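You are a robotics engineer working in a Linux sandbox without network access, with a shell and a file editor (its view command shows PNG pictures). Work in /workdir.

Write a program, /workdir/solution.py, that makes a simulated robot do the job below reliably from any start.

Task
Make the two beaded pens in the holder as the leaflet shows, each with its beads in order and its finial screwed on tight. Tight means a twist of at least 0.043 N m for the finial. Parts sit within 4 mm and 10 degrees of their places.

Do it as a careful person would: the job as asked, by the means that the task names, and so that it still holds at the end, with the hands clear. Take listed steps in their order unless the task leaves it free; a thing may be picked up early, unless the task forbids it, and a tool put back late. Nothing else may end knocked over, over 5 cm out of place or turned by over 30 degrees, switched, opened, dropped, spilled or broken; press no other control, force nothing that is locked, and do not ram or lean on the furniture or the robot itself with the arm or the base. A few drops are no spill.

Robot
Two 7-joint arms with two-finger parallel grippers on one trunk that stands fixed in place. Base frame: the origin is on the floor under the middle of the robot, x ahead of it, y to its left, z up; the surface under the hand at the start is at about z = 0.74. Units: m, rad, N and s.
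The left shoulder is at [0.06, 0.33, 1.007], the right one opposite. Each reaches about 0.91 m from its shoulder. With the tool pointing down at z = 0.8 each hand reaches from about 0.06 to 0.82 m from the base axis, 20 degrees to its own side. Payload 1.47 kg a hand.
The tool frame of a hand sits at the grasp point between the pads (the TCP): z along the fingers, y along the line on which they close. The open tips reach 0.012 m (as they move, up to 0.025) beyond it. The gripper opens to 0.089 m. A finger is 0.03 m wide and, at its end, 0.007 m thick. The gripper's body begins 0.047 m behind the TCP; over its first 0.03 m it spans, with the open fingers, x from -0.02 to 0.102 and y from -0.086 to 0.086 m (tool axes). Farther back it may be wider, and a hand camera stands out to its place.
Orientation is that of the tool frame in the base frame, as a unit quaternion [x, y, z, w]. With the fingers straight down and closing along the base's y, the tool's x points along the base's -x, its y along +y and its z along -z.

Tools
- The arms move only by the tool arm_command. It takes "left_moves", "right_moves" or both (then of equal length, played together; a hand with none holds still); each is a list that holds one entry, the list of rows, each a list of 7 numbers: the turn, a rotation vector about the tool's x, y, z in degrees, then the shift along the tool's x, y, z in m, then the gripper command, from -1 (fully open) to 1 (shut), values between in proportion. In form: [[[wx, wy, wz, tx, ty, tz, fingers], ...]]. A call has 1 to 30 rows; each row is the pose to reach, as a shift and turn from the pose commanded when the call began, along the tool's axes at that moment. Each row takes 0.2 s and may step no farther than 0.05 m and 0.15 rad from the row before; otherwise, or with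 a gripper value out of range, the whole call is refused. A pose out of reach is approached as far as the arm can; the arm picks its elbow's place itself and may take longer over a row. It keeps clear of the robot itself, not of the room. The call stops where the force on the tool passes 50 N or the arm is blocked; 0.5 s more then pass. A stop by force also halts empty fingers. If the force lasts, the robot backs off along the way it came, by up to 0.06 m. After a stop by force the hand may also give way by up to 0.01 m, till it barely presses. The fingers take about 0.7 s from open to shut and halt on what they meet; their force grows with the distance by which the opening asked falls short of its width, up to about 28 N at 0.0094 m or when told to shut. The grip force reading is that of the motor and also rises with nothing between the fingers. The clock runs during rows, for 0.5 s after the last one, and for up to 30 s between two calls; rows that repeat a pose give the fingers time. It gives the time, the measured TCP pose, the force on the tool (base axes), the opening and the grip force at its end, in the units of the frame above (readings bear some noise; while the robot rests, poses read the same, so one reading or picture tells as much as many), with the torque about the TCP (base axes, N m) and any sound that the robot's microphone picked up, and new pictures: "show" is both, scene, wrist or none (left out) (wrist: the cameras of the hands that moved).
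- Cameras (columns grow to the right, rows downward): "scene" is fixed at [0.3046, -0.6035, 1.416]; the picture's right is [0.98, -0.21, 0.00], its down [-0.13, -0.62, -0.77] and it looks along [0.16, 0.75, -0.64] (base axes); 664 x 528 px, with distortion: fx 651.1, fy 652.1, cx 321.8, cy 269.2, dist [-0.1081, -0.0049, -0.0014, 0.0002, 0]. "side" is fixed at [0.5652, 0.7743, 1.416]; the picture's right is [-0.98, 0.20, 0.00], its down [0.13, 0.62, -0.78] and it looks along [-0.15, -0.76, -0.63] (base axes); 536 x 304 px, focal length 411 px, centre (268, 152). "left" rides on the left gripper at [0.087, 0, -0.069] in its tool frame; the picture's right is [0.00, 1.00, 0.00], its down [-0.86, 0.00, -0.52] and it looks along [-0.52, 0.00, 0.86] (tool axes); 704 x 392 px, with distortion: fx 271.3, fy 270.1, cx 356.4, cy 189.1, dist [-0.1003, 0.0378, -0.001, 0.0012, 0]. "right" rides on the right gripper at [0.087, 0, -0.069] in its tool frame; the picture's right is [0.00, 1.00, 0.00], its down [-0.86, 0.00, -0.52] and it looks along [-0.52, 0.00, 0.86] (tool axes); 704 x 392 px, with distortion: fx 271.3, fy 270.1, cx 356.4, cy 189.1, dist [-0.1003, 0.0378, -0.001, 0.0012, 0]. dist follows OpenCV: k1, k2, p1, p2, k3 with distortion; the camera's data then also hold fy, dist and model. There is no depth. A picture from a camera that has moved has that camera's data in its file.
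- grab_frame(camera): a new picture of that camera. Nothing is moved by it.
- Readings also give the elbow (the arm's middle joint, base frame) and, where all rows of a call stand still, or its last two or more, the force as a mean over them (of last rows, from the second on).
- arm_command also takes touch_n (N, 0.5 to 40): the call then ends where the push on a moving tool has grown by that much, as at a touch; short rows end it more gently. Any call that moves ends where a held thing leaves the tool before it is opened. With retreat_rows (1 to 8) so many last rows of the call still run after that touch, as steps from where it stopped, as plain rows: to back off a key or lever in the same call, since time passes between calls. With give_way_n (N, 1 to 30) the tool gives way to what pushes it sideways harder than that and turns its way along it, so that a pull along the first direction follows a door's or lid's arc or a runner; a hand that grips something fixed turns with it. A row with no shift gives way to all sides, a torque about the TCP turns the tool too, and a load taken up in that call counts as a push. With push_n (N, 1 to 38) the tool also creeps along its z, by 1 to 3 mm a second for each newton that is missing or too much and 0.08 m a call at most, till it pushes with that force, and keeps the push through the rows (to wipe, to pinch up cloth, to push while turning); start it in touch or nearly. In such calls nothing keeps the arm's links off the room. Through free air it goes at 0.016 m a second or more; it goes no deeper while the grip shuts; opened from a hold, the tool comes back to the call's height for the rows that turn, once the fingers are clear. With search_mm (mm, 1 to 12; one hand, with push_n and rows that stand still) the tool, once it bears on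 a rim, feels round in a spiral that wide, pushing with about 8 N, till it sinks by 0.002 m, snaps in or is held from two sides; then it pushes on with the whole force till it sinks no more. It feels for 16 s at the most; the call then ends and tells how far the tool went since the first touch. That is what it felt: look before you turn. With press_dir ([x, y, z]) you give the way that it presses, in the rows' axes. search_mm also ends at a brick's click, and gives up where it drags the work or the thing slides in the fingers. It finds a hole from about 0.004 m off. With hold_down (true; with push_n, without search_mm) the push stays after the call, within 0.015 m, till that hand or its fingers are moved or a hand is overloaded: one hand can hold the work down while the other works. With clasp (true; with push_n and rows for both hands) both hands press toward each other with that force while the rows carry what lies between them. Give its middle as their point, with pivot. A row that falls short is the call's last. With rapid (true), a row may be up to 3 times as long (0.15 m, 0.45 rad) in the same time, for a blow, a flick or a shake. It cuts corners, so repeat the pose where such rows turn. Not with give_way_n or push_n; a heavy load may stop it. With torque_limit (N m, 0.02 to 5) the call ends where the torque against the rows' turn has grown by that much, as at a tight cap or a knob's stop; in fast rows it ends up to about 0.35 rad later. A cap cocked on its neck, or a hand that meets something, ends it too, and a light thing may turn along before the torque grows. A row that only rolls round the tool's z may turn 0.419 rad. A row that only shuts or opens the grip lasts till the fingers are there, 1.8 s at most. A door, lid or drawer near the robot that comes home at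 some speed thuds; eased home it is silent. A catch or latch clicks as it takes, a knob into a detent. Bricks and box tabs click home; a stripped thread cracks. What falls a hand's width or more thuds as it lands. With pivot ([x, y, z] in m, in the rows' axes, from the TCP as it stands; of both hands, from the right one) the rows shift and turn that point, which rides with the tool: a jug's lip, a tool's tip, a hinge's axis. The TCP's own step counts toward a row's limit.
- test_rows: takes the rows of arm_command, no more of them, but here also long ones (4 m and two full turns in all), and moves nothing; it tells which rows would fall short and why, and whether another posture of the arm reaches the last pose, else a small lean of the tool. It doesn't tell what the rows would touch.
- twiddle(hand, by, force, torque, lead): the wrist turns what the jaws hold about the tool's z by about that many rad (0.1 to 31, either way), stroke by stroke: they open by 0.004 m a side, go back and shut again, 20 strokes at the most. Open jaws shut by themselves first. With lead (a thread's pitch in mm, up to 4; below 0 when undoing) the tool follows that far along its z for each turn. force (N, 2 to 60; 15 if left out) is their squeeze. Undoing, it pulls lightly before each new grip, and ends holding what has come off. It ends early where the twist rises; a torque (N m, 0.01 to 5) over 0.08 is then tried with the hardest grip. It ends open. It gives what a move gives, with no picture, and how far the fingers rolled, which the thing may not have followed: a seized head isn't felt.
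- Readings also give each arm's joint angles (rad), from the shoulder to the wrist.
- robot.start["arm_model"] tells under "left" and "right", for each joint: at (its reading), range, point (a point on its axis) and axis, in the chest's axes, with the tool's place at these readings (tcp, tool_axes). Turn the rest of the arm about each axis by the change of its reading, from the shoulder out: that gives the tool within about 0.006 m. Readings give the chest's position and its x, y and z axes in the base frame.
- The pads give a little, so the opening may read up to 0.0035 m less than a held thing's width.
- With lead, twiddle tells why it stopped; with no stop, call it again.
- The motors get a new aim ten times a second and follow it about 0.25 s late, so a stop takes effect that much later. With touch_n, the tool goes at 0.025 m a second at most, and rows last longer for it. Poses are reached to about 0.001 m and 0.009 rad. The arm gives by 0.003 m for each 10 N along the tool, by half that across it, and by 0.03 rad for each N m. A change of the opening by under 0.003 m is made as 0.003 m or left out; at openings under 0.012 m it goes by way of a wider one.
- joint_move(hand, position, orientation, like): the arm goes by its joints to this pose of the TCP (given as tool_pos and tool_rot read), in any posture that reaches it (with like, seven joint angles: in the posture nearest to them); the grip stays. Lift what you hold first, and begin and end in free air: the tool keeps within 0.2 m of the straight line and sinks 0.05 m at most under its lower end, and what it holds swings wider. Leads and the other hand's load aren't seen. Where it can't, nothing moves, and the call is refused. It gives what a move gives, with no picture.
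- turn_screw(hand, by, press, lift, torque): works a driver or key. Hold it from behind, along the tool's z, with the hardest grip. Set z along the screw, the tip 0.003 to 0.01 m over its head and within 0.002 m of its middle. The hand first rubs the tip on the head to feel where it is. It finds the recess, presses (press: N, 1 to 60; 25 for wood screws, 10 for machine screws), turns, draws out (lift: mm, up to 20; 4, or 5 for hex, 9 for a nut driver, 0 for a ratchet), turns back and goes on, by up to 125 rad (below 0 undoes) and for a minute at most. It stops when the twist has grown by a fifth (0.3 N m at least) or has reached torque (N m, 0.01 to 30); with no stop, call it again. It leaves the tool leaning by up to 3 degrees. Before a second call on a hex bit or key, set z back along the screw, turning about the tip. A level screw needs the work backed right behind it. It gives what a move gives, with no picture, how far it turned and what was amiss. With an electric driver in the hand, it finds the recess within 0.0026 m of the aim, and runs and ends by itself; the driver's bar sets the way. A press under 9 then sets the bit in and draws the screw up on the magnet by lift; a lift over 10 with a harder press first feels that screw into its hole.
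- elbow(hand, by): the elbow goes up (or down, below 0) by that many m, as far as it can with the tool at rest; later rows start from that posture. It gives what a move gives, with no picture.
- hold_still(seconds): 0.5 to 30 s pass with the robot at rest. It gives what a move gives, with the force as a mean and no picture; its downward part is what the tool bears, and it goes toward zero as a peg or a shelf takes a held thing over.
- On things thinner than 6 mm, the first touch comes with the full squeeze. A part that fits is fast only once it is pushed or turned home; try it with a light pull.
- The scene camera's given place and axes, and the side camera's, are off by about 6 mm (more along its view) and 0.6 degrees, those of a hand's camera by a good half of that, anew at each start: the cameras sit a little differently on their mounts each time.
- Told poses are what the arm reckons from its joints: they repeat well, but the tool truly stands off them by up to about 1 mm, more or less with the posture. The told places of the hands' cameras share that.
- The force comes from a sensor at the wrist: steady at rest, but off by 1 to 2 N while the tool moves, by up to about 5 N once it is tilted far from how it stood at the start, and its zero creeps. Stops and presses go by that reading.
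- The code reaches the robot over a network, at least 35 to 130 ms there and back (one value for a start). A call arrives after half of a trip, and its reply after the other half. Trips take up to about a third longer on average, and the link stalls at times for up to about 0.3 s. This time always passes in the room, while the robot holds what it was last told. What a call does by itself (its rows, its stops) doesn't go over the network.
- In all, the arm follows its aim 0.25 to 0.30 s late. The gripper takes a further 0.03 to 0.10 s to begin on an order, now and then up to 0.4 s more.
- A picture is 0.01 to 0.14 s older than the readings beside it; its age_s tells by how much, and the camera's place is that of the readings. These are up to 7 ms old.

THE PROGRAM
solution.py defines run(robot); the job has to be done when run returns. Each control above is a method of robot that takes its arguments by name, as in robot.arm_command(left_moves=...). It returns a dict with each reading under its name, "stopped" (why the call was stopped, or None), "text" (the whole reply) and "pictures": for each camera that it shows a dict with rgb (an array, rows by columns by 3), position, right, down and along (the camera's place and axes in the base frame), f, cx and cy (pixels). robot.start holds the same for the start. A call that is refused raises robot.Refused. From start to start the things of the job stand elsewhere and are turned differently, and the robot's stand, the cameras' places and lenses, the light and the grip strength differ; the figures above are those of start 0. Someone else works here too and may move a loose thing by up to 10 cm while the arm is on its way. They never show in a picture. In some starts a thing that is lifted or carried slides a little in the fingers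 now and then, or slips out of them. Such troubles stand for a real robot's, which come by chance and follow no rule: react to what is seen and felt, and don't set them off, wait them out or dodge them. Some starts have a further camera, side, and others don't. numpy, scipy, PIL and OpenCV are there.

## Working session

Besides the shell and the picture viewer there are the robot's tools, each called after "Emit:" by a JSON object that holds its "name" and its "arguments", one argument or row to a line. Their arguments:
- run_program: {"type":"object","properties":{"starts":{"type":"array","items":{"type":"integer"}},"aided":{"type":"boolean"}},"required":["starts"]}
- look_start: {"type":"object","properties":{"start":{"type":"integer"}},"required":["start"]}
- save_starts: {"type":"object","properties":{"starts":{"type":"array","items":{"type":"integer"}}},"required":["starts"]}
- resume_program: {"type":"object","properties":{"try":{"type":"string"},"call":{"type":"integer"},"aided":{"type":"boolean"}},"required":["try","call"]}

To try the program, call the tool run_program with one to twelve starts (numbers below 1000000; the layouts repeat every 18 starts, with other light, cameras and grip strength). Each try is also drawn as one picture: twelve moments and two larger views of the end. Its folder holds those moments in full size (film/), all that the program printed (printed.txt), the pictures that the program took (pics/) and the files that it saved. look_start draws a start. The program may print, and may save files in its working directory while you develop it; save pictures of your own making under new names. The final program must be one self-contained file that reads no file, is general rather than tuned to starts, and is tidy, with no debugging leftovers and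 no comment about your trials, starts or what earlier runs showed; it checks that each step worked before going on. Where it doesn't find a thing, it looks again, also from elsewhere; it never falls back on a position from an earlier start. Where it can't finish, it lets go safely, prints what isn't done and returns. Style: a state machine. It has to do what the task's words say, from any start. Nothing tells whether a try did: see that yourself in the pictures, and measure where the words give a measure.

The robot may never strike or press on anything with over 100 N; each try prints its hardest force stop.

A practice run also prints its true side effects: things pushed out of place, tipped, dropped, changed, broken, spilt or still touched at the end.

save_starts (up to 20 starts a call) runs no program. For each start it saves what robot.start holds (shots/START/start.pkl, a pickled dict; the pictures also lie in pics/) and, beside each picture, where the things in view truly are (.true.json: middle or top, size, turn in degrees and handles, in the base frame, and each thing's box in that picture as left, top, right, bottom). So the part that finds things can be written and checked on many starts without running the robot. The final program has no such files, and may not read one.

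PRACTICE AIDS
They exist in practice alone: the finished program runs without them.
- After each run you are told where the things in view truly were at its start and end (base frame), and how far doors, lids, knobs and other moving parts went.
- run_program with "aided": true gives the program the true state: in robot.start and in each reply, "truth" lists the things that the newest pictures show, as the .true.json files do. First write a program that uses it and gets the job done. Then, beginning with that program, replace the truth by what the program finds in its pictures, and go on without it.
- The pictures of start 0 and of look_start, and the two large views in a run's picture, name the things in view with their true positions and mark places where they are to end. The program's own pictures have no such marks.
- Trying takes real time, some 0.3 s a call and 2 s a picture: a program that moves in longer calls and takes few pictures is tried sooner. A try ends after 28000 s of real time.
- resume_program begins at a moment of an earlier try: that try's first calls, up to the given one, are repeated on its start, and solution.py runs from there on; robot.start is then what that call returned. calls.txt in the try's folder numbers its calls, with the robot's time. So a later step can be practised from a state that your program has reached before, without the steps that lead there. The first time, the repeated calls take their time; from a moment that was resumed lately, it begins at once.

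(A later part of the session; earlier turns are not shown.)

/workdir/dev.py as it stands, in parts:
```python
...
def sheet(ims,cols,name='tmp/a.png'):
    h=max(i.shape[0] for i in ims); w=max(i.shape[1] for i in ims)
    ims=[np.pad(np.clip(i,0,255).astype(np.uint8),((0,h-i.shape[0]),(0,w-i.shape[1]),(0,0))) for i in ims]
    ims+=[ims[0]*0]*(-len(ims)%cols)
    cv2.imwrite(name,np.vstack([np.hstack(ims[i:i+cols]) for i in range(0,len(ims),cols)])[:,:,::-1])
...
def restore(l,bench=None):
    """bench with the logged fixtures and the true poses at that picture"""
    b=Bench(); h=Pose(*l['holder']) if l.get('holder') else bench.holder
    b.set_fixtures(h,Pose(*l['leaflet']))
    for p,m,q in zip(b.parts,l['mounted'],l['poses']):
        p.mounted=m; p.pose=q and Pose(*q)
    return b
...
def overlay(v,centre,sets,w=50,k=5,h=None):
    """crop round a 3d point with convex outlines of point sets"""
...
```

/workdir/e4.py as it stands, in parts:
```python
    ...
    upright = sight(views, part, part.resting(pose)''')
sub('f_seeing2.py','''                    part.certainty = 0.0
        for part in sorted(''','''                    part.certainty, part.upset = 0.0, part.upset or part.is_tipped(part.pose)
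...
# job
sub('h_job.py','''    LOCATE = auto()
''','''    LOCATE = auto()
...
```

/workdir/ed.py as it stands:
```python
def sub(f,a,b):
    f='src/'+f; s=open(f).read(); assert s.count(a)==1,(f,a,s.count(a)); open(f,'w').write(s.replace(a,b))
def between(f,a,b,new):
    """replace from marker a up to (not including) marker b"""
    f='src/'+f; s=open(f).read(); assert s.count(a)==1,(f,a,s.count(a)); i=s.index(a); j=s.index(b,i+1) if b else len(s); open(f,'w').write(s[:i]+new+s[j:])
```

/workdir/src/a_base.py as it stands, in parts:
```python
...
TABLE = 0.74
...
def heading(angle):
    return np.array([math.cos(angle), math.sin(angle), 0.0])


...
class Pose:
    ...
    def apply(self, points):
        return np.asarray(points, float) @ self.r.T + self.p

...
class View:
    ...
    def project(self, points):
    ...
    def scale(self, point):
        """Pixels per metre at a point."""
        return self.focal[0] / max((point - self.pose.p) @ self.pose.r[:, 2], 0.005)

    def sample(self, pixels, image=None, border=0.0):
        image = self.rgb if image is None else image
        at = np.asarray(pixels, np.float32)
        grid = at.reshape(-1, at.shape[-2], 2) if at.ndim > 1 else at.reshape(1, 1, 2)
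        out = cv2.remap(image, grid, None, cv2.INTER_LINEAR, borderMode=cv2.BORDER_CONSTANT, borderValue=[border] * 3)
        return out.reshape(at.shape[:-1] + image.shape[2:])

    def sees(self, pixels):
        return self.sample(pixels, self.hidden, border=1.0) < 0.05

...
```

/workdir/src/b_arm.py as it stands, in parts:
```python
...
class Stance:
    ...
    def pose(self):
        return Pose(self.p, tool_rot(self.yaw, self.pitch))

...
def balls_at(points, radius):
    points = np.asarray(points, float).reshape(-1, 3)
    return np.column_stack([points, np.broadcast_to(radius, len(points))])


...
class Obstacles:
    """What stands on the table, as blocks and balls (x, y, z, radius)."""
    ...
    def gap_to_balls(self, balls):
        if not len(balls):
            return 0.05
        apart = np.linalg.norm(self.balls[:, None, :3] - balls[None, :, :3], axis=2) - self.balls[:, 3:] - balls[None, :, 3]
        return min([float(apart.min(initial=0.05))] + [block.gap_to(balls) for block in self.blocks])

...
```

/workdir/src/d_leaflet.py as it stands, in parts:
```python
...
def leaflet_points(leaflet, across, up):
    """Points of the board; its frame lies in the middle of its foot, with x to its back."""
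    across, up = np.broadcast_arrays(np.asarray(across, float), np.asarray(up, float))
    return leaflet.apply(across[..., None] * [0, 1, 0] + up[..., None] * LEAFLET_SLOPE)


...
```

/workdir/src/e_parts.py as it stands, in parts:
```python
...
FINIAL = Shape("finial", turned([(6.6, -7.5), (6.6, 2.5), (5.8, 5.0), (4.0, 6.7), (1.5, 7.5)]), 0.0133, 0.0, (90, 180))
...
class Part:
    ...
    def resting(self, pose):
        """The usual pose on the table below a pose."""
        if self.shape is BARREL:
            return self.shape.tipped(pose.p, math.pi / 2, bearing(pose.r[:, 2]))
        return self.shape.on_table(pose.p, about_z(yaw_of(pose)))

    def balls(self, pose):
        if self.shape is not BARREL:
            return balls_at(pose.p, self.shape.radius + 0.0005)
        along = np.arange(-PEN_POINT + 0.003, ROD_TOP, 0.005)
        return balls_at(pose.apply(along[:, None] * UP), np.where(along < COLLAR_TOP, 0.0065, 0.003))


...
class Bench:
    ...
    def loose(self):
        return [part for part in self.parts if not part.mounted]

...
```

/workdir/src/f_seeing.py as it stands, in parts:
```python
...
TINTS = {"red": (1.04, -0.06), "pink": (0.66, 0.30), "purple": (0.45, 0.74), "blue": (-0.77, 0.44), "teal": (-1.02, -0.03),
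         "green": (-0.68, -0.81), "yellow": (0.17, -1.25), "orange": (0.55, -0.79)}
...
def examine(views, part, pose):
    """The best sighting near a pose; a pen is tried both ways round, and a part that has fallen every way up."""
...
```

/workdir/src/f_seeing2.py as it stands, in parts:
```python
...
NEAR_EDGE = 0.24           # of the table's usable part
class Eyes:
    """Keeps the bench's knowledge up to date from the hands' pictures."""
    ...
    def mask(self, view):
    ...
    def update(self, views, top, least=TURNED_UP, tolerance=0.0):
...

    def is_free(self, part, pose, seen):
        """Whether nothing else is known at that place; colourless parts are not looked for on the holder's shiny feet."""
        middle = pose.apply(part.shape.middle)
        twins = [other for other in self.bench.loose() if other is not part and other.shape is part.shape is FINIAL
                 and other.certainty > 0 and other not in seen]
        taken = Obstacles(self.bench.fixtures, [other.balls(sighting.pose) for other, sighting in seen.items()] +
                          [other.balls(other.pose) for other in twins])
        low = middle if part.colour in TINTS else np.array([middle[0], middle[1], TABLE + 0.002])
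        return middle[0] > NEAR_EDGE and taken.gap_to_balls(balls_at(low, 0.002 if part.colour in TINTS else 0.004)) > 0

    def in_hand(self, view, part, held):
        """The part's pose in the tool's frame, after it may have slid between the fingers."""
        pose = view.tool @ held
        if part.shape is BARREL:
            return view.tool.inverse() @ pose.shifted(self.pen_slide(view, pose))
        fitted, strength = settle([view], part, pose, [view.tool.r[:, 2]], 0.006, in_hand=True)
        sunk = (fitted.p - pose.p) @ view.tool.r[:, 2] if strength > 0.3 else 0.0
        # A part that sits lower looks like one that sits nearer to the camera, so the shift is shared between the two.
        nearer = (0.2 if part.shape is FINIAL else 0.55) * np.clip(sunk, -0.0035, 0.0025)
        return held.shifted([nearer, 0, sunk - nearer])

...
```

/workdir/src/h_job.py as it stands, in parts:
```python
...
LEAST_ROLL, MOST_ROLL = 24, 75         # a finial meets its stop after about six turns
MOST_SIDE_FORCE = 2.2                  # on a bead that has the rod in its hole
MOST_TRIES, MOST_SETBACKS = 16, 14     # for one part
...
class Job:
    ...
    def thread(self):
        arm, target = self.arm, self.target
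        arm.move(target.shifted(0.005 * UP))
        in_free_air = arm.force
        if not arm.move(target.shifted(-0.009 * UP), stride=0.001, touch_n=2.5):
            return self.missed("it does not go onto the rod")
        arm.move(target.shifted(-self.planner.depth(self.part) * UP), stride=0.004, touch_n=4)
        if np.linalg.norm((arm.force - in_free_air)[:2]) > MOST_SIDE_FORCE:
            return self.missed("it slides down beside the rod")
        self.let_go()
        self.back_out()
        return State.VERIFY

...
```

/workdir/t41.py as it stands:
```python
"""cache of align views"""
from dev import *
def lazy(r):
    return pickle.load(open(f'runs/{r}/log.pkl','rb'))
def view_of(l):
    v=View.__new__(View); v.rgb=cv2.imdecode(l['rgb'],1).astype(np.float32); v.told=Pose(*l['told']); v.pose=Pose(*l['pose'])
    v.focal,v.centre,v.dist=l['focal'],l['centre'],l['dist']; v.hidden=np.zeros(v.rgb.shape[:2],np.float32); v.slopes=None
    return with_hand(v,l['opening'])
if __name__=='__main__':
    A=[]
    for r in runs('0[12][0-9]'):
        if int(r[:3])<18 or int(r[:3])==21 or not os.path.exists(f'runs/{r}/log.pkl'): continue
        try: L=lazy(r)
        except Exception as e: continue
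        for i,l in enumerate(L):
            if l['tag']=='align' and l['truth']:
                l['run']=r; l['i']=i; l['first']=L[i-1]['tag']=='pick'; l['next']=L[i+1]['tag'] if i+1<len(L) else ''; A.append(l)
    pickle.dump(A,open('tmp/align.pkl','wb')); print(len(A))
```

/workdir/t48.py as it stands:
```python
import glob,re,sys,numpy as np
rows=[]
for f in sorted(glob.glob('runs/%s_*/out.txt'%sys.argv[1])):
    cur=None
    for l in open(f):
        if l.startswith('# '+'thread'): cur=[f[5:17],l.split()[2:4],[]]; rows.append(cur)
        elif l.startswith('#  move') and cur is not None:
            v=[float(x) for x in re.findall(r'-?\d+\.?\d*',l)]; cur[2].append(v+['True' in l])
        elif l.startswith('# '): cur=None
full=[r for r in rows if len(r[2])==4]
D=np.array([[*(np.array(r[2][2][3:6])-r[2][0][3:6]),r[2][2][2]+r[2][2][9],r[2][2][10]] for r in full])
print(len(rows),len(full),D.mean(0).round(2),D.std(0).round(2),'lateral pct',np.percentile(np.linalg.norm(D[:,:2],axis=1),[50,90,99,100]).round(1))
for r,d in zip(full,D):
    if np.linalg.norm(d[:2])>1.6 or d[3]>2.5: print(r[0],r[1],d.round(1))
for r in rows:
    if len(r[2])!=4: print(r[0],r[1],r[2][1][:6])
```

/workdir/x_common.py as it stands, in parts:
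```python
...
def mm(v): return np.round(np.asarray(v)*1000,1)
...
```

Emit:
{"name": "run_program", "arguments": {
  "starts": [82,89,90,91,92,93,94,95,96,97,98,100],
  "aided": true
}}

```text
start 82: the program ran to its end; ended at 852 s after 335 calls; force stops 0; side effects: none; picture: runs/029_start82/film.png
truly, at the start (base frame, m): pink pen barrel middle [0.619, 0.124, 0.745], turned -61.0 degrees; red round bead middle [0.707, -0.181, 0.747], turned -80.0 degrees; white disc bead middle [0.637, -0.35, 0.744], turned 81.0 degrees; orange hexagon bead middle [0.419, 0.064, 0.747], turned -18.0 degrees; pink disc bead middle [0.659, -0.223, 0.744], turned 180.0 degrees; yellow cube bead middle [0.547, -0.183, 0.747], turned -71.0 degrees; teal pen barrel middle [0.445, -0.249, 0.745], turned 118.0 degrees; green cube bead middle [0.726, -0.082, 0.747], turned 113.0 degrees; black disc bead middle [0.507, 0.017, 0.744], turned -78.0 degrees; blue round bead middle [0.776, -0.269, 0.747], turned -102.0 degrees; teal disc bead middle [0.603, -0.18, 0.744], turned 108.0 degrees; purple hexagon bead middle [0.584, 0.004, 0.747], turned -148.0 degrees; finial middle [0.535, -0.08, 0.748], turned 8.0 degrees; finial middle [0.709, -0.144, 0.748], turned -137.0 degrees
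truly, at the end (base frame, m): pink pen barrel middle [0.625, -0.06, 0.82], turned -93.0 degrees; red round bead middle [0.625, -0.059, 0.835], turned -10.0 degrees; white disc bead middle [0.625, -0.059, 0.846], turned 80.0 degrees; orange hexagon bead middle [0.625, -0.059, 0.857], turned -93.0 degrees; pink disc bead middle [0.625, -0.059, 0.869], turned -150.0 degrees; yellow cube bead middle [0.625, -0.059, 0.88], turned -137.0 degrees; teal pen barrel middle [0.625, -0.14, 0.82], turned 87.0 degrees; green cube bead middle [0.625, -0.139, 0.835], turned 133.0 degrees; black disc bead middle [0.625, -0.139, 0.846], turned -127.0 degrees; blue round bead middle [0.625, -0.139, 0.857], turned -91.0 degrees; teal disc bead middle [0.625, -0.139, 0.868], turned 89.0 degrees; purple hexagon bead middle [0.625, -0.139, 0.879], turned 148.0 degrees; finial middle [0.625, -0.14, 0.895], turned -35.0 degrees; finial middle [0.625, -0.059, 0.895], turned -122.0 degrees
miss 0 blue roundR es down beside the rod|slid orange hexagonL [-1.8 0. -1.4]|miss 0 purple hexagonR not go onto the rod|Both pens are made.

start 89: the program ran to its end; ended at 911 s after 359 calls; force stops 0; side effects: none; picture: runs/029_start89/film.png
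truly, at the start (base frame, m): pink pen barrel middle [0.634, 0.213, 0.745], turned -84.0 degrees; red round bead middle [0.557, 0.138, 0.747], turned -94.0 degrees; white disc bead middle [0.633, -0.266, 0.744], turned 114.0 degrees; orange hexagon bead middle [0.679, 0.159, 0.747], turned -91.0 degrees; pink disc bead middle [0.522, -0.075, 0.744], turned 78.0 degrees; yellow cube bead middle [0.748, -0.401, 0.747], turned -93.0 degrees; teal pen barrel middle [0.55, -0.214, 0.745], turned 78.0 degrees; green cube bead middle [0.433, 0.169, 0.747], turned -76.0 degrees; black disc bead middle [0.562, 0.06, 0.744], turned 106.0 degrees; blue round bead middle [0.456, 0.006, 0.747], turned 81.0 degrees; teal disc bead middle [0.746, -0.217, 0.744], turned -11.0 degrees; purple hexagon bead middle [0.751, -0.054, 0.747], turned -157.0 degrees; finial middle [0.751, 0.096, 0.748], turned 78.0 degrees; finial middle [0.613, -0.175, 0.748], turned -91.0 degrees
truly, at the end (base frame, m): pink pen barrel middle [0.625, 0.041, 0.82], turned -92.0 degrees; red round bead middle [0.624, 0.04, 0.835], turned -82.0 degrees; white disc bead middle [0.625, 0.04, 0.846], turned 113.0 degrees; orange hexagon bead middle [0.625, 0.04, 0.857], turned -92.0 degrees; pink disc bead middle [0.624, 0.04, 0.869], turned 16.0 degrees; yellow cube bead middle [0.624, 0.04, 0.88], turned -49.0 degrees; teal pen barrel middle [0.625, -0.04, 0.82], turned 87.0 degrees; green cube bead middle [0.624, -0.039, 0.835], turned -138.0 degrees; black disc bead middle [0.625, -0.039, 0.846], turned 148.0 degrees; blue round bead middle [0.624, -0.039, 0.857], turned 32.0 degrees; teal disc bead middle [0.625, -0.039, 0.868], turned 31.0 degrees; purple hexagon bead middle [0.625, -0.039, 0.879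], turned -93.0 degrees; finial middle [0.624, 0.041, 0.895], turned 92.0 degrees; finial middle [0.625, -0.039, 0.895], turned -109.0 degrees
mv finialL [-81. 61.] 0.68 locate|mv finialL [ 81. -61.] 0.72 locate|Both pens are made.

start 90: the program ran to its end; ended at 841 s after 325 calls; force stops 0; side effects: none; picture: runs/029_start90/film.png
truly, at the start (base frame, m): pink pen barrel middle [0.42, 0.194, 0.745], turned -129.0 degrees; red round bead middle [0.463, 0.089, 0.747], turned 17.0 degrees; white disc bead middle [0.617, -0.055, 0.744], turned 9.0 degrees; orange hexagon bead middle [0.476, 0.327, 0.747], turned -93.0 degrees; pink disc bead middle [0.424, -0.124, 0.744], turned 143.0 degrees; yellow cube bead middle [0.696, -0.148, 0.747], turned 20.0 degrees; teal pen barrel middle [0.533, -0.096, 0.745], turned 65.0 degrees; green cube bead middle [0.427, 0.009, 0.747], turned 23.0 degrees; black disc bead middle [0.62, -0.012, 0.744], turned 34.0 degrees; blue round bead middle [0.546, 0.196, 0.747], turned 90.0 degrees; teal disc bead middle [0.361, 0.082, 0.744], turned -134.0 degrees; purple hexagon bead middle [0.377, 0.036, 0.747], turned -165.0 degrees; finial middle [0.5, 0.187, 0.748], turned 13.0 degrees; finial middle [0.658, -0.033, 0.748], turned -125.0 degrees
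truly, at the end (base frame, m): pink pen barrel middle [0.525, 0.09, 0.82], turned -4.0 degrees; red round bead middle [0.525, 0.09, 0.835], turned 61.0 degrees; white disc bead middle [0.525, 0.09, 0.846], turned -16.0 degrees; orange hexagon bead middle [0.525, 0.089, 0.857], turned -88.0 degrees; pink disc bead middle [0.525, 0.089, 0.869], turned -168.0 degrees; yellow cube bead middle [0.525, 0.089, 0.88], turned 48.0 degrees; teal pen barrel middle [0.525, 0.01, 0.82], turned -3.0 degrees; green cube bead middle [0.525, 0.01, 0.835], turned 131.0 degrees; black disc bead middle [0.525, 0.009, 0.846], turned 87.0 degrees; blue round bead middle [0.525, 0.009, 0.857], turned 119.0 degrees; teal disc bead middle [0.525, 0.009, 0.868], turned -93.0 degrees; purple hexagon bead middle [0.525, 0.009, 0.879], turned -153.0 degrees; finial middle [0.525, 0.09, 0.895], turned 39.0 degrees; finial middle [0.525, 0.01, 0.895], turned 172.0 degrees
mv yellow cubeL [-1. 4.] 0.86 locate|mv finialR [-2. 4.] 0.72 locate|mv finialR [ 2. -4.] 0.72 locate|slid finialL [-0.5 0. -2. ]|Both pens are made.

start 91: the program ran to its end; ended at 902 s after 336 calls; force stops 0; side effects: none; picture: runs/029_start91/film.png
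truly, at the start (base frame, m): pink pen barrel middle [0.584, 0.16, 0.745], turned -63.0 degrees; red round bead middle [0.694, -0.146, 0.747], turned -58.0 degrees; white disc bead middle [0.38, -0.005, 0.744], turned -42.0 degrees; orange hexagon bead middle [0.633, 0.052, 0.747], turned 42.0 degrees; pink disc bead middle [0.583, -0.167, 0.744], turned -121.0 degrees; yellow cube bead middle [0.476, -0.147, 0.747], turned 3.0 degrees; teal pen barrel middle [0.513, -0.246, 0.745], turned 109.0 degrees; green cube bead middle [0.469, 0.215, 0.747], turned -150.0 degrees; black disc bead middle [0.661, -0.057, 0.744], turned 127.0 degrees; blue round bead middle [0.681, 0.231, 0.747], turned 119.0 degrees; teal disc bead middle [0.617, -0.239, 0.744], turned -74.0 degrees; purple hexagon bead middle [0.464, 0.095, 0.747], turned 153.0 degrees; finial middle [0.517, 0.081, 0.748], turned -89.0 degrees; finial middle [0.585, -0.074, 0.748], turned -83.0 degrees; leaflet middle [0.828, -0.02, 0.873], turned -92.0 degrees
truly, at the end (base frame, m): pink pen barrel middle [0.525, -0.01, 0.82], turned -91.0 degrees; red round bead middle [0.525, -0.011, 0.835], turned 132.0 degrees; white disc bead middle [0.525, -0.011, 0.846], turned -91.0 degrees; orange hexagon bead middle [0.525, -0.011, 0.857], turned 87.0 degrees; pink disc bead middle [0.525, -0.011, 0.869], turned -128.0 degrees; yellow cube bead middle [0.525, -0.011, 0.88], turned 43.0 degrees; teal pen barrel middle [0.525, -0.09, 0.82], turned -3.0 degrees; green cube bead middle [0.525, -0.09, 0.835], turned -141.0 degrees; black disc bead middle [0.525, -0.09, 0.846], turned 60.0 degrees; blue round bead middle [0.525, -0.09, 0.857], turned 98.0 degrees; teal disc bead middle [0.524, -0.09, 0.868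], turned -95.0 degrees; purple hexagon bead middle [0.525, -0.09, 0.879], turned 85.0 degrees; finial middle [0.525, -0.011, 0.895], turned -150.0 degrees; finial middle [0.525, -0.09, 0.895], turned -99.0 degrees
miss 0 pink barrelL not go into the hole|Both pens are made.

start 92: the program ran to its end; ended at 823 s after 299 calls; force stops 0; side effects: none; picture: runs/029_start92/film.png
truly, at the start (base frame, m): pink pen barrel middle [0.47, 0.107, 0.745], turned -93.0 degrees; red round bead middle [0.613, -0.146, 0.747], turned 24.0 degrees; white disc bead middle [0.525, 0.023, 0.744], turned -54.0 degrees; orange hexagon bead middle [0.529, 0.116, 0.747], turned -71.0 degrees; pink disc bead middle [0.462, -0.348, 0.744], turned 7.0 degrees; yellow cube bead middle [0.343, -0.048, 0.747], turned -28.0 degrees; teal pen barrel middle [0.598, -0.309, 0.745], turned 52.0 degrees; green cube bead middle [0.549, 0.163, 0.747], turned -121.0 degrees; black disc bead middle [0.652, -0.022, 0.744], turned 44.0 degrees; blue round bead middle [0.372, -0.194, 0.747], turned 32.0 degrees; teal disc bead middle [0.432, -0.145, 0.744], turned 119.0 degrees; purple hexagon bead middle [0.415, 0.013, 0.747], turned -104.0 degrees; finial middle [0.61, -0.216, 0.748], turned 126.0 degrees; finial middle [0.468, -0.021, 0.748], turned -140.0 degrees
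truly, at the end (base frame, m): pink pen barrel middle [0.525, -0.06, 0.82], turned -3.0 degrees; red round bead middle [0.526, -0.06, 0.835], turned -15.0 degrees; white disc bead middle [0.525, -0.06, 0.846], turned -151.0 degrees; orange hexagon bead middle [0.525, -0.061, 0.857], turned -97.0 degrees; pink disc bead middle [0.525, -0.061, 0.869], turned 2.0 degrees; yellow cube bead middle [0.525, -0.061, 0.88], turned -52.0 degrees; teal pen barrel middle [0.525, -0.14, 0.82], turned -4.0 degrees; green cube bead middle [0.525, -0.14, 0.835], turned -139.0 degrees; black disc bead middle [0.524, -0.14, 0.846], turned -34.0 degrees; teal disc bead middle [0.525, -0.14, 0.868], turned 147.0 degrees; purple hexagon bead middle [0.525, -0.14, 0.879], turned -153.0 degrees; finial middle [0.525, -0.06, 0.895], turned 108.0 degrees; finial middle [0.525, -0.14, 0.895], turned -144.0 degrees
Both pens are made.

start 93: the program ran to its end; ended at 866 s after 326 calls; force stops 0; side effects: none; picture: runs/029_start93/film.png
truly, at the start (base frame, m): pink pen barrel middle [0.456, 0.124, 0.745], turned -93.0 degrees; red round bead middle [0.324, 0.049, 0.747], turned 179.0 degrees; white disc bead middle [0.398, -0.052, 0.744], turned -55.0 degrees; orange hexagon bead middle [0.614, 0.026, 0.747], turned 42.0 degrees; pink disc bead middle [0.571, -0.115, 0.744], turned -102.0 degrees; yellow cube bead middle [0.587, -0.207, 0.747], turned 26.0 degrees; teal pen barrel middle [0.42, -0.197, 0.745], turned 120.0 degrees; green cube bead middle [0.626, -0.047, 0.747], turned 126.0 degrees; black disc bead middle [0.573, 0.098, 0.744], turned 71.0 degrees; blue round bead middle [0.69, 0.015, 0.747], turned 122.0 degrees; teal disc bead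 middle [0.693, -0.036, 0.744], turned 15.0 degrees; purple hexagon bead middle [0.452, -0.041, 0.747], turned 76.0 degrees; finial middle [0.622, -0.092, 0.748], turned -101.0 degrees; finial middle [0.565, 0.047, 0.748], turned 99.0 degrees
truly, at the end (base frame, m): pink pen barrel middle [0.525, -0.01, 0.82], turned -3.0 degrees; red round bead middle [0.525, -0.01, 0.835], turned 120.0 degrees; white disc bead middle [0.525, -0.01, 0.846], turned -18.0 degrees; orange hexagon bead middle [0.525, -0.01, 0.857], turned 25.0 degrees; pink disc bead middle [0.526, -0.01, 0.869], turned -125.0 degrees; yellow cube bead middle [0.526, -0.011, 0.88], turned 40.0 degrees; teal pen barrel middle [0.525, -0.09, 0.82], turned -3.0 degrees; green cube bead middle [0.524, -0.09, 0.835], turned 136.0 degrees; black disc bead middle [0.525, -0.09, 0.846], turned 100.0 degrees; blue round bead middle [0.525, -0.09, 0.857], turned -72.0 degrees; teal disc bead middle [0.525, -0.09, 0.868], turned -167.0 degrees; purple hexagon bead middle [0.525, -0.09, 0.879], turned -84.0 degrees; finial middle [0.525, -0.01, 0.895], turned -130.0 degrees; finial middle [0.525, -0.09, 0.895], turned -167.0 degrees
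Both pens are made.

start 94: the program ran to its end; ended at 849 s after 318 calls; force stops 0; side effects: none; picture: runs/029_start94/film.png
truly, at the start (base frame, m): pink pen barrel middle [0.438, 0.105, 0.745], turned -104.0 degrees; red round bead middle [0.48, 0.215, 0.747], turned -177.0 degrees; white disc bead middle [0.532, -0.316, 0.744], turned -17.0 degrees; orange hexagon bead middle [0.595, 0.13, 0.747], turned 174.0 degrees; pink disc bead middle [0.784, -0.321, 0.744], turned -4.0 degrees; yellow cube bead middle [0.423, -0.167, 0.747], turned -120.0 degrees; teal pen barrel middle [0.6, -0.248, 0.745], turned 94.0 degrees; green cube bead middle [0.474, 0.001, 0.747], turned -125.0 degrees; black disc bead middle [0.533, -0.37, 0.744], turned 105.0 degrees; blue round bead middle [0.662, -0.203, 0.747], turned -137.0 degrees; teal disc bead middle [0.684, -0.123, 0.744], turned 81.0 degrees; purple hexagon bead middle [0.618, 0.2, 0.747], turned 128.0 degrees; finial middle [0.648, -0.096, 0.748], turned -5.0 degrees; finial middle [0.72, -0.053, 0.748], turned -144.0 degrees
truly, at the end (base frame, m): pink pen barrel middle [0.575, -0.01, 0.82], turned 87.0 degrees; red round bead middle [0.575, -0.01, 0.835], turned -165.0 degrees; white disc bead middle [0.574, -0.01, 0.846], turned -21.0 degrees; orange hexagon bead middle [0.574, -0.009, 0.857], turned -152.0 degrees; yellow cube bead middle [0.574, -0.009, 0.88], turned -49.0 degrees; teal pen barrel middle [0.575, -0.09, 0.82], turned -4.0 degrees; green cube bead middle [0.575, -0.09, 0.835], turned 131.0 degrees; black disc bead middle [0.575, -0.09, 0.846], turned 99.0 degrees; teal disc bead middle [0.575, -0.09, 0.868], turned 79.0 degrees; purple hexagon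 bead middle [0.575, -0.09, 0.879], turned 146.0 degrees; finial middle [0.575, -0.009, 0.895], turned -37.0 degrees; finial middle [0.575, -0.09, 0.895], turned -177.0 degrees
Both pens are made.

start 95: the program ran to its end; ended at 839 s after 322 calls; force stops 0; side effects: none; picture: runs/029_start95/film.png
truly, at the start (base frame, m): pink pen barrel middle [0.522, 0.252, 0.745], turned -86.0 degrees; red round bead middle [0.621, 0.246, 0.747], turned 6.0 degrees; white disc bead middle [0.558, 0.083, 0.744], turned 96.0 degrees; orange hexagon bead middle [0.448, 0.047, 0.747], turned 120.0 degrees; pink disc bead middle [0.569, -0.155, 0.744], turned 77.0 degrees; yellow cube bead middle [0.643, -0.225, 0.747], turned 115.0 degrees; teal pen barrel middle [0.504, -0.198, 0.745], turned 88.0 degrees; green cube bead middle [0.687, -0.001, 0.747], turned 146.0 degrees; black disc bead middle [0.423, -0.01, 0.744], turned -20.0 degrees; blue round bead middle [0.662, 0.374, 0.747], turned 127.0 degrees; teal disc bead middle [0.425, -0.129, 0.744], turned -83.0 degrees; purple hexagon bead middle [0.598, -0.057, 0.747], turned -32.0 degrees; finial middle [0.617, 0.382, 0.748], turned -94.0 degrees; finial middle [0.604, 0.203, 0.748], turned 129.0 degrees
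truly, at the end (base frame, m): pink pen barrel middle [0.525, 0.09, 0.82], turned -3.0 degrees; red round bead middle [0.525, 0.09, 0.835], turned 16.0 degrees; white disc bead middle [0.525, 0.09, 0.846], turned 123.0 degrees; orange hexagon bead middle [0.525, 0.09, 0.857], turned -94.0 degrees; pink disc bead middle [0.524, 0.09, 0.869], turned 55.0 degrees; yellow cube bead middle [0.524, 0.09, 0.88], turned 133.0 degrees; teal pen barrel middle [0.525, 0.01, 0.82], turned -3.0 degrees; green cube bead middle [0.525, 0.01, 0.835], turned 41.0 degrees; black disc bead middle [0.525, 0.01, 0.846], turned 16.0 degrees; blue round bead middle [0.525, 0.011, 0.857], turned 121.0 degrees; teal disc bead middle [0.525, 0.011, 0.868], turned -43.0 degrees; purple hexagon bead middle [0.525, 0.011, 0.879], turned -34.0 degrees; finial middle [0.525, 0.09, 0.895], turned -98.0 degrees; finial middle [0.525, 0.01, 0.895], turned 141.0 degrees
Both pens are made.

start 96: the program ran to its end; ended at 867 s after 334 calls; force stops 0; side effects: none; picture: runs/029_start96/film.png
truly, at the start (base frame, m): pink pen barrel middle [0.488, 0.082, 0.745], turned -97.0 degrees; red round bead middle [0.484, -0.043, 0.747], turned -14.0 degrees; white disc bead middle [0.499, -0.401, 0.744], turned 1.0 degrees; orange hexagon bead middle [0.316, 0.008, 0.747], turned -75.0 degrees; pink disc bead middle [0.394, -0.379, 0.744], turned 138.0 degrees; yellow cube bead middle [0.701, -0.171, 0.747], turned 168.0 degrees; teal pen barrel middle [0.606, -0.247, 0.745], turned 114.0 degrees; green cube bead middle [0.666, 0.04, 0.747], turned 50.0 degrees; black disc bead middle [0.392, -0.203, 0.744], turned 140.0 degrees; blue round bead middle [0.596, -0.045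, 0.747], turned -57.0 degrees; teal disc bead middle [0.478, -0.444, 0.744], turned -16.0 degrees; purple hexagon bead middle [0.465, 0.21, 0.747], turned 66.0 degrees; finial middle [0.718, 0.017, 0.748], turned -1.0 degrees; finial middle [0.587, -0.148, 0.748], turned -83.0 degrees
truly, at the end (base frame, m): pink pen barrel middle [0.525, -0.11, 0.82], turned -3.0 degrees; red round bead middle [0.526, -0.11, 0.835], turned -2.0 degrees; white disc bead middle [0.526, -0.111, 0.846], turned 14.0 degrees; orange hexagon bead middle [0.526, -0.111, 0.857], turned -154.0 degrees; pink disc bead middle [0.525, -0.111, 0.869], turned 151.0 degrees; yellow cube bead middle [0.525, -0.111, 0.88], turned 44.0 degrees; teal pen barrel middle [0.525, -0.19, 0.82], turned -3.0 degrees; green cube bead middle [0.526, -0.19, 0.835], turned 43.0 degrees; black disc bead middle [0.526, -0.191, 0.846], turned 123.0 degrees; blue round bead middle [0.526, -0.19, 0.857], turned -93.0 degrees; purple hexagon bead middle [0.526, -0.191, 0.879], turned 27.0 degrees; finial middle [0.525, -0.11, 0.895], turned -32.0 degrees; finial middle [0.526, -0.19, 0.895], turned -100.0 degrees
miss 0 purple hexagonR not go onto the rod|Both pens are made.

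start 97: the program ran to its end; ended at 828 s after 314 calls; force stops 0; side effects: none; picture: runs/029_start97/film.png
truly, at the start (base frame, m): pink pen barrel middle [0.543, 0.245, 0.745], turned -123.0 degrees; red round bead middle [0.628, 0.203, 0.747], turned -139.0 degrees; white disc bead middle [0.659, 0.051, 0.744], turned 22.0 degrees; orange hexagon bead middle [0.388, 0.038, 0.747], turned -76.0 degrees; pink disc bead middle [0.625, 0.005, 0.744], turned 38.0 degrees; yellow cube bead middle [0.482, -0.22, 0.747], turned -110.0 degrees; teal pen barrel middle [0.589, -0.08, 0.745], turned 88.0 degrees; green cube bead middle [0.513, 0.144, 0.747], turned -139.0 degrees; black disc bead middle [0.447, 0.158, 0.744], turned -9.0 degrees; blue round bead middle [0.595, 0.072, 0.747], turned -27.0 degrees; teal disc bead middle [0.427, -0.161, 0.744], turned 119.0 degrees; purple hexagon bead middle [0.697, 0.334, 0.747], turned 52.0 degrees; finial middle [0.466, -0.017, 0.748], turned 175.0 degrees; finial middle [0.563, -0.303, 0.748], turned -151.0 degrees
truly, at the end (base frame, m): pink pen barrel middle [0.525, 0.04, 0.82], turned -3.0 degrees; white disc bead middle [0.525, 0.039, 0.846], turned 61.0 degrees; pink disc bead middle [0.525, 0.039, 0.869], turned 60.0 degrees; yellow cube bead middle [0.525, 0.039, 0.88], turned -142.0 degrees; teal pen barrel middle [0.525, -0.04, 0.82], turned -3.0 degrees; green cube bead middle [0.526, -0.04, 0.835], turned 128.0 degrees; black disc bead middle [0.526, -0.04, 0.846], turned 12.0 degrees; purple hexagon bead middle [0.526, -0.04, 0.879], turned 23.0 degrees; finial middle [0.525, 0.04, 0.895], turned -154.0 degrees
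Both pens are made.

start 98: the program ran to its end; ended at 906 s after 348 calls; force stops 0; side effects: none; picture: runs/029_start98/film.png
truly, at the start (base frame, m): pink pen barrel middle [0.44, 0.202, 0.745], turned -84.0 degrees; red round bead middle [0.643, 0.212, 0.747], turned -40.0 degrees; white disc bead middle [0.725, 0.006, 0.744], turned 36.0 degrees; orange hexagon bead middle [0.523, 0.088, 0.747], turned -44.0 degrees; pink disc bead middle [0.639, 0.164, 0.744], turned 142.0 degrees; yellow cube bead middle [0.403, 0.015, 0.747], turned -26.0 degrees; teal pen barrel middle [0.569, -0.222, 0.745], turned 109.0 degrees; green cube bead middle [0.593, 0.134, 0.747], turned -110.0 degrees; black disc bead middle [0.608, -0.03, 0.744], turned 41.0 degrees; blue round bead middle [0.646, -0.102, 0.747], turned 167.0 degrees; teal disc bead middle [0.486, -0.089, 0.744], turned 66.0 degrees; purple hexagon bead middle [0.685, 0.225, 0.747], turned -13.0 degrees; finial middle [0.723, 0.148, 0.748], turned 27.0 degrees; finial middle [0.462, -0.187, 0.748], turned 20.0 degrees
truly, at the end (base frame, m): pink pen barrel middle [0.575, 0.04, 0.82], turned -4.0 degrees; red round bead middle [0.575, 0.04, 0.835], turned -44.0 degrees; white disc bead middle [0.574, 0.04, 0.846], turned 16.0 degrees; orange hexagon bead middle [0.575, 0.04, 0.857], turned -33.0 degrees; pink disc bead middle [0.574, 0.04, 0.869], turned 158.0 degrees; yellow cube bead middle [0.575, 0.04, 0.88], turned 44.0 degrees; teal pen barrel middle [0.575, -0.04, 0.82], turned -4.0 degrees; green cube bead middle [0.575, -0.04, 0.835], turned -50.0 degrees; black disc bead middle [0.575, -0.04, 0.846], turned 20.0 degrees; teal disc bead middle [0.575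, -0.039, 0.868], turned 88.0 degrees; purple hexagon bead middle [0.575, -0.04, 0.879], turned -35.0 degrees; finial middle [0.575, -0.04, 0.895], turned 68.0 degrees; finial middle [0.575, 0.04, 0.895], turned 2.0 degrees
Both pens are made.

start 100: the program ran to its end; ended at 847 s after 323 calls; force stops 0; side effects: none; picture: runs/029_start100/film.png
truly, at the start (base frame, m): pink pen barrel middle [0.619, 0.124, 0.745], turned -61.0 degrees; red round bead middle [0.707, -0.181, 0.747], turned -80.0 degrees; white disc bead middle [0.637, -0.35, 0.744], turned 81.0 degrees; orange hexagon bead middle [0.419, 0.064, 0.747], turned -18.0 degrees; pink disc bead middle [0.659, -0.223, 0.744], turned 180.0 degrees; yellow cube bead middle [0.547, -0.183, 0.747], turned -71.0 degrees; teal pen barrel middle [0.445, -0.249, 0.745], turned 118.0 degrees; green cube bead middle [0.726, -0.082, 0.747], turned 113.0 degrees; black disc bead middle [0.507, 0.017, 0.744], turned -78.0 degrees; blue round bead middle [0.776, -0.269, 0.747], turned -102.0 degrees; teal disc bead middle [0.603, -0.18, 0.744], turned 108.0 degrees; purple hexagon bead middle [0.584, 0.004, 0.747], turned -148.0 degrees; finial middle [0.535, -0.08, 0.748], turned 8.0 degrees; finial middle [0.709, -0.144, 0.748], turned -137.0 degrees
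truly, at the end (base frame, m): pink pen barrel middle [0.625, -0.06, 0.82], turned -92.0 degrees; red round bead middle [0.626, -0.06, 0.835], turned -9.0 degrees; white disc bead middle [0.625, -0.059, 0.846], turned 90.0 degrees; orange hexagon bead middle [0.625, -0.059, 0.857], turned -82.0 degrees; pink disc bead middle [0.625, -0.059, 0.869], turned -158.0 degrees; yellow cube bead middle [0.625, -0.059, 0.88], turned -123.0 degrees; teal pen barrel middle [0.625, -0.14, 0.82], turned 87.0 degrees; green cube bead middle [0.625, -0.14, 0.835], turned 131.0 degrees; black disc bead middle [0.625, -0.139, 0.846], turned -129.0 degrees; blue round bead middle [0.625, -0.139, 0.857], turned -93.0 degrees; teal disc bead middle [0.625, -0.139, 0.868], turned 87.0 degrees; purple hexagon bead middle [0.625, -0.139, 0.879], turned 147.0 degrees; finial middle [0.625, -0.059, 0.895], turned -107.0 degrees; finial middle [0.625, -0.14, 0.895], turned -96.0 degrees
Both pens are made.
```

```bash
cd /workdir; python t48.py 029; grep -n -B2 -A2 "^moved" runs/029_start89/out.txt | cut -c1-120; cat > t49.py <<'E'
from t41 import *
L=lazy('029_start89'); ims=[]
for i in range(1,len(L)):
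    a,c=L[i-1]['poses'][13],L[i]['poses'][13]
    if a and c and np.linalg.norm(a[0]-c[0])>0.02:
        l=L[i-1]; b=restore(l); v=Eyes(b).mask(view_of(l)); s=[examine([v],b.parts[13],Pose(q[0])) for q in (a,c)]
        print(i-1,l['tag'],b.parts[l['part']],mm(a[0]),mm(c[0]),[x and round(x.score,2) for x in s],np.round(l['cert'],2),mm(l['poses'][7][0]))
        ims+=[overlay(v,q[0],[(b.parts[13].resting(Pose(q[0])).apply(FINIAL.points),(0,255,0))],70,4,70) for q in (a,c)]
sheet(ims,4)
E
python t49.py
```

```text
123 121 [-0.05  0.04  0.04 -0.17  1.  ] [0.33 0.34 0.29 0.4  0.  ] lateral pct [0.3 0.6 1.6 2.5]
029_start100 ['pink', 'disc'] [-1.   1.3  0.4  0.4  1. ]
029_start82/ ['blue', 'round'] [1.2 2.2 0.5 0.7 1. ]
029_start82/ ['purple', 'hexagon'] [0.8, -0.3, 0.8, 0.3, -0.2, 0.1]
029_start96/ ['purple', 'hexagon'] [-0.4, 0.2, -3.1, 2.6, -1.0, -1.0]
50-# choose green cube (right pen) right 261 pic 34 call 136
51-# locate red round (left pen) right 261 pic 34 call 136
52:moved chrome finial (left pen) [-81.  61.] 0.68 locate
53-# pick red round (left pen) right 264 pic 35 call 138
54-# align red round (left pen) left 278 pic 36 call 145
--
93-# locate orange hexagon (left pen) right 374 pic 50 call 204
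94-   [joint_move] [ 0.07  0.11  0.07  1.98  0.51  0.68 -1.  ]
95:moved chrome finial (left pen) [ 81. -61.] 0.72 locate
96-# pick orange hexagon (left pen) left 383 pic 51 call 209
97-# align orange hexagon (left pen) left 392 pic 52 call 215
34 locate red round (left pen) [751.1  96.  747.5] [669.8 157.4 747.5] [None, 0.59] [0.   0.   0.   0.88 0.8  0.59 0.77 0.87 0.69 0.82 0.75 0.79 0.62 0.68] [679.4 158.9 747.5]
50 locate orange hexagon (left pen) [669.8 157.4 747.5] [750.5  96.3 747.5] [0.05, 0.72] [0.   0.   0.   0.   0.   0.   0.   0.87 0.74 0.82 0.75 0.79 0.62 0.68] [679.4 158.9 747.5]
77 pick chrome finial (left pen) [750.7  96.5 747.5] [639.6 150.1 747.5] [0.66, None] [0.   0.   0.   0.   0.   0.   0.   0.   0.   0.   0.   0.   0.   0.72] [625.5  40.8 857.3]
82 start_finial chrome finial (left pen) [640.4 149.8 747.5] [625.5  40.8 895.3] [0.0, None] [0.   0.   0.   0.   0.   0.   0.   0.   0.   0.   0.   0.   0.   0.72] [625.5  40.8 857.3]
```

View /workdir/tmp/a.png

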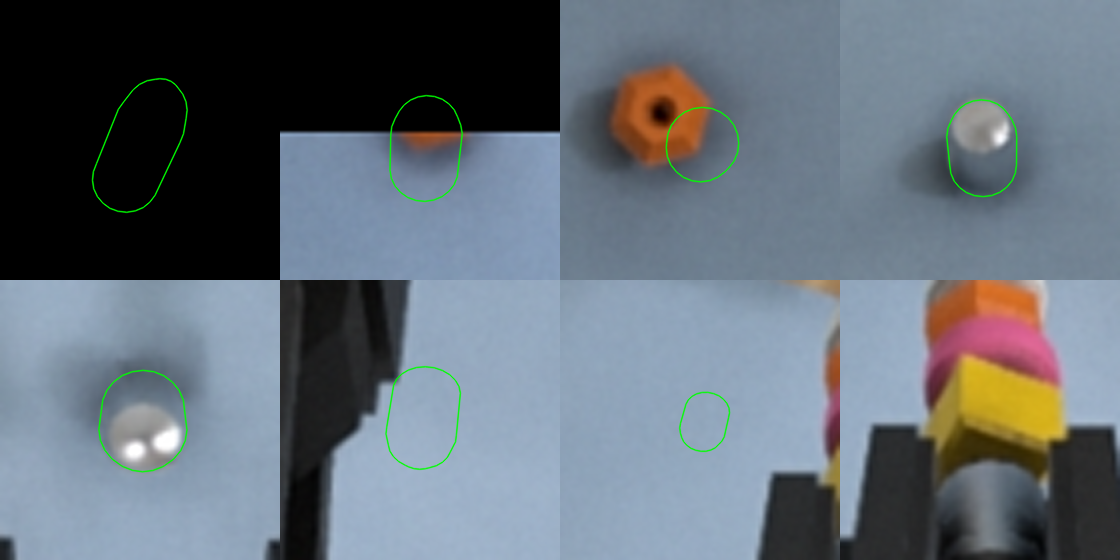

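```bash
cd /workdir; python - <<'E'
from ed import *
between('f_seeing2.py','    def is_free(self','    def in_hand(','''    def is_free(self, part, pose, seen):
        """Whether nothing else is at that place; a finial is easily mistaken, so there the parts not seen just now count too."""
        others = {other: other.pose for other in self.bench.loose() if part.shape is FINIAL and other is not part and other.certainty > 0}
        others.update({other: sighting.pose for other, sighting in seen.items()})
        taken = Obstacles(self.bench.fixtures, [other.balls(place) for other, place in others.items()])
        middle = pose.apply(part.shape.middle)
        # Colourless parts are not looked for on the holder's shiny feet.
        body = balls_at(middle, 0.002) if part.colour in TINTS else balls_at([middle[0], middle[1], TABLE + 0.002], 0.004)
        return middle[0] > NEAR_EDGE and taken.gap_to_balls(body) > 0

''')
sub('h_job.py','if np.linalg.norm((arm.force - in_free_air)[:2]) > MOST_SIDE_FORCE:','if abs((arm.force - in_free_air) @ heading(target.yaw)) > MOST_SIDE_FORCE:')
sub('h_job.py','MOST_SIDE_FORCE = 2.2 ','MOST_SIDE_FORCE = 1.9 ')
E
cat runs/029_start91/out.txt | grep -A14 -m1 "# align pink barrel" | cut -c1-130; cat x9.py
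```

```text
# align pink barrel (left pen) left 158 pic 24 call 81
   [joint_move] [ 0.14  0.08  0.12  2.02  1.3   1.15 -1.99]
# insert pink barrel (left pen) left 169 pic 25 call 85
#  move [-0.5  0.2  7.8] [0.2 0.2 0.2] [ 0.   -0.04  0.04] True 40.0
#  move [ -0.1   1.2 -13.7] [1.4 0.1 0.2] [ 0.   -0.12  0.03] False 40.0
miss 0 pink barrel (left pen)  not go into the hole
#  move [-0.8 -1.1 18.3] [-0.   0.6  0. ] [-0.02 -0.03  0.08] True 40.0
# align pink barrel (left pen) left 174 pic 25 call 88
# insert pink barrel (left pen) left 175 pic 26 call 90
#  move [ 0.7 -1.   8.4] [-0.1 -0.1  0.3] [-0.01 -0.07  0.02] True 40.0
#  move [ -0.2   0.2 -40.5] [3.1 2.2 1.8] [ 0.06 -0.13 -0.02] True 40.0
#  move [  0.   54.2 -15.6] [-0.1 -0.   0.5] [ 0.01 -0.07  0.  ] True 40.0
# verify pink barrel (left pen) left 184 pic 26 call 94
# choose pink barrel (left pen) left 184 pic 27 call 95
# locate teal barrel (right pen) left 184 pic 27 call 95


# ---- dev: make each part fall once
_align=Job.align
DROPPED=set()
DROP_SHARE=1.0
def tr(part,near):
    c=[t for t in ROBOT.latest if t['name']==true_name(part)]
    c.sort(key=lambda t:np.linalg.norm(np.array(t['centre'])-near)); return c[0] if c else None
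def slip(arm,how):
    arm.read(ROBOT.arm_command(**{arm.name+'_moves':[[[0,0,0,0,0,0,0.3]]]}))
    arm.read(ROBOT.arm_command(**{arm.name+'_moves':[[[0,0,0,0,0,0,1]]]}))
    raise Trouble('DROP'+how)
def align(J):
    part,arm,b=J.part,J.arm,J.bench
    if part in DROPPED: return _align(J)
    DROPPED.add(part)
    rng=np.random.default_rng(int(abs(ROBOT.start['right_tool_pos'][0])*1e4)+len(DROPPED))
    u=rng.random()
    if u>0.75: return _align(J)
    if u>0.55:
        _align(J); slip(arm,'H')
    ob=b.obstacles(without=[part])
    spots=level_grid([0.5,-0.03],0.12,0.3,0.02,TABLE+0.008).reshape(-1,3)
    spots=[s for s in spots if arm.side*s[1]<0.1]
    spot=max(spots,key=lambda s:min([0.07]+[np.linalg.norm(s-p.pose.p) for p in b.loose() if p is not part and p.pose])+min(0,Obstacles(b.fixtures).gap_to_balls(balls_at(s,0))-0.1)*3+rng.random()*0.02)
    for k in range(12):
        yaw=bearing(arm.kinematics.shoulder-spot)+rng.uniform(-2,2)
        st=Stance.placing(J.held.p,spot+(0.1 if part.shape is BARREL else 0.045)*UP,yaw,rng.uniform(50,64)*DEG*(0.5 if part.shape is BARREL else 1))
        if arm.way_down(st,ob,Bulk(0.03,arm.load)): break
    else: return _align(J)
    arm.travel(st,ob); slip(arm,'')
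Job.align=align
_inspect=Job.inspect
def inspect(J):
    r=_inspect(J); p=J.part; t=tr(p,p.pose.p)
    print('insp',round(math.acos(np.clip(p.pose.r[2,2],-1,1))/DEG),t and (t['tilt'],round(np.linalg.norm(p.pose.p-t['centre'])*1e3)),r.name[0]); return r
Job.inspect=inspect
_set=Job.set_aside
def set_aside(J):
    print('aside',round(J.aside.stance.pitch/DEG)); return _set(J)
Job.set_aside=set_aside
```

```bash
cd /workdir; cat > t50.py <<'E'
from t41 import *
ims=[]
for r in ['028_start%d'%n for n in (77,78,79,80,81,83,84,85,86,87,88)]+['029_start%d'%n for n in (82,89,90,91,92,93,94)]:
    L=lazy(r); lf=Pose(*L[-1]['leaflet']); grid=leaflet_points(lf,np.linspace(0.215,-0.215,390)[None,:],np.linspace(0.3,0,270)[:,None])
    best=None
    for l in L:
        if l['tag'] not in('calibrate','locate'): continue
        v=view_of(l); px=v.project(grid[::15,::15]); front=((grid[::15,::15]-v.pose.p)@v.pose.r[:,2]>0.05)
        s=(v.sees(px)&front).mean()**2*v.scale(grid[135,195])
        if best is None or s>best[0]: best=(s,v)
    ims.append(best[1].sample(best[1].project(grid)))
sheet(ims,5)
E
python t50.py; ls start0/pics; ls pics | head
```

```text
000_left.json
000_left.png
000_right.json
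000_right.png
000_scene.json
000_scene.png
000_side.json
000_side.png
```

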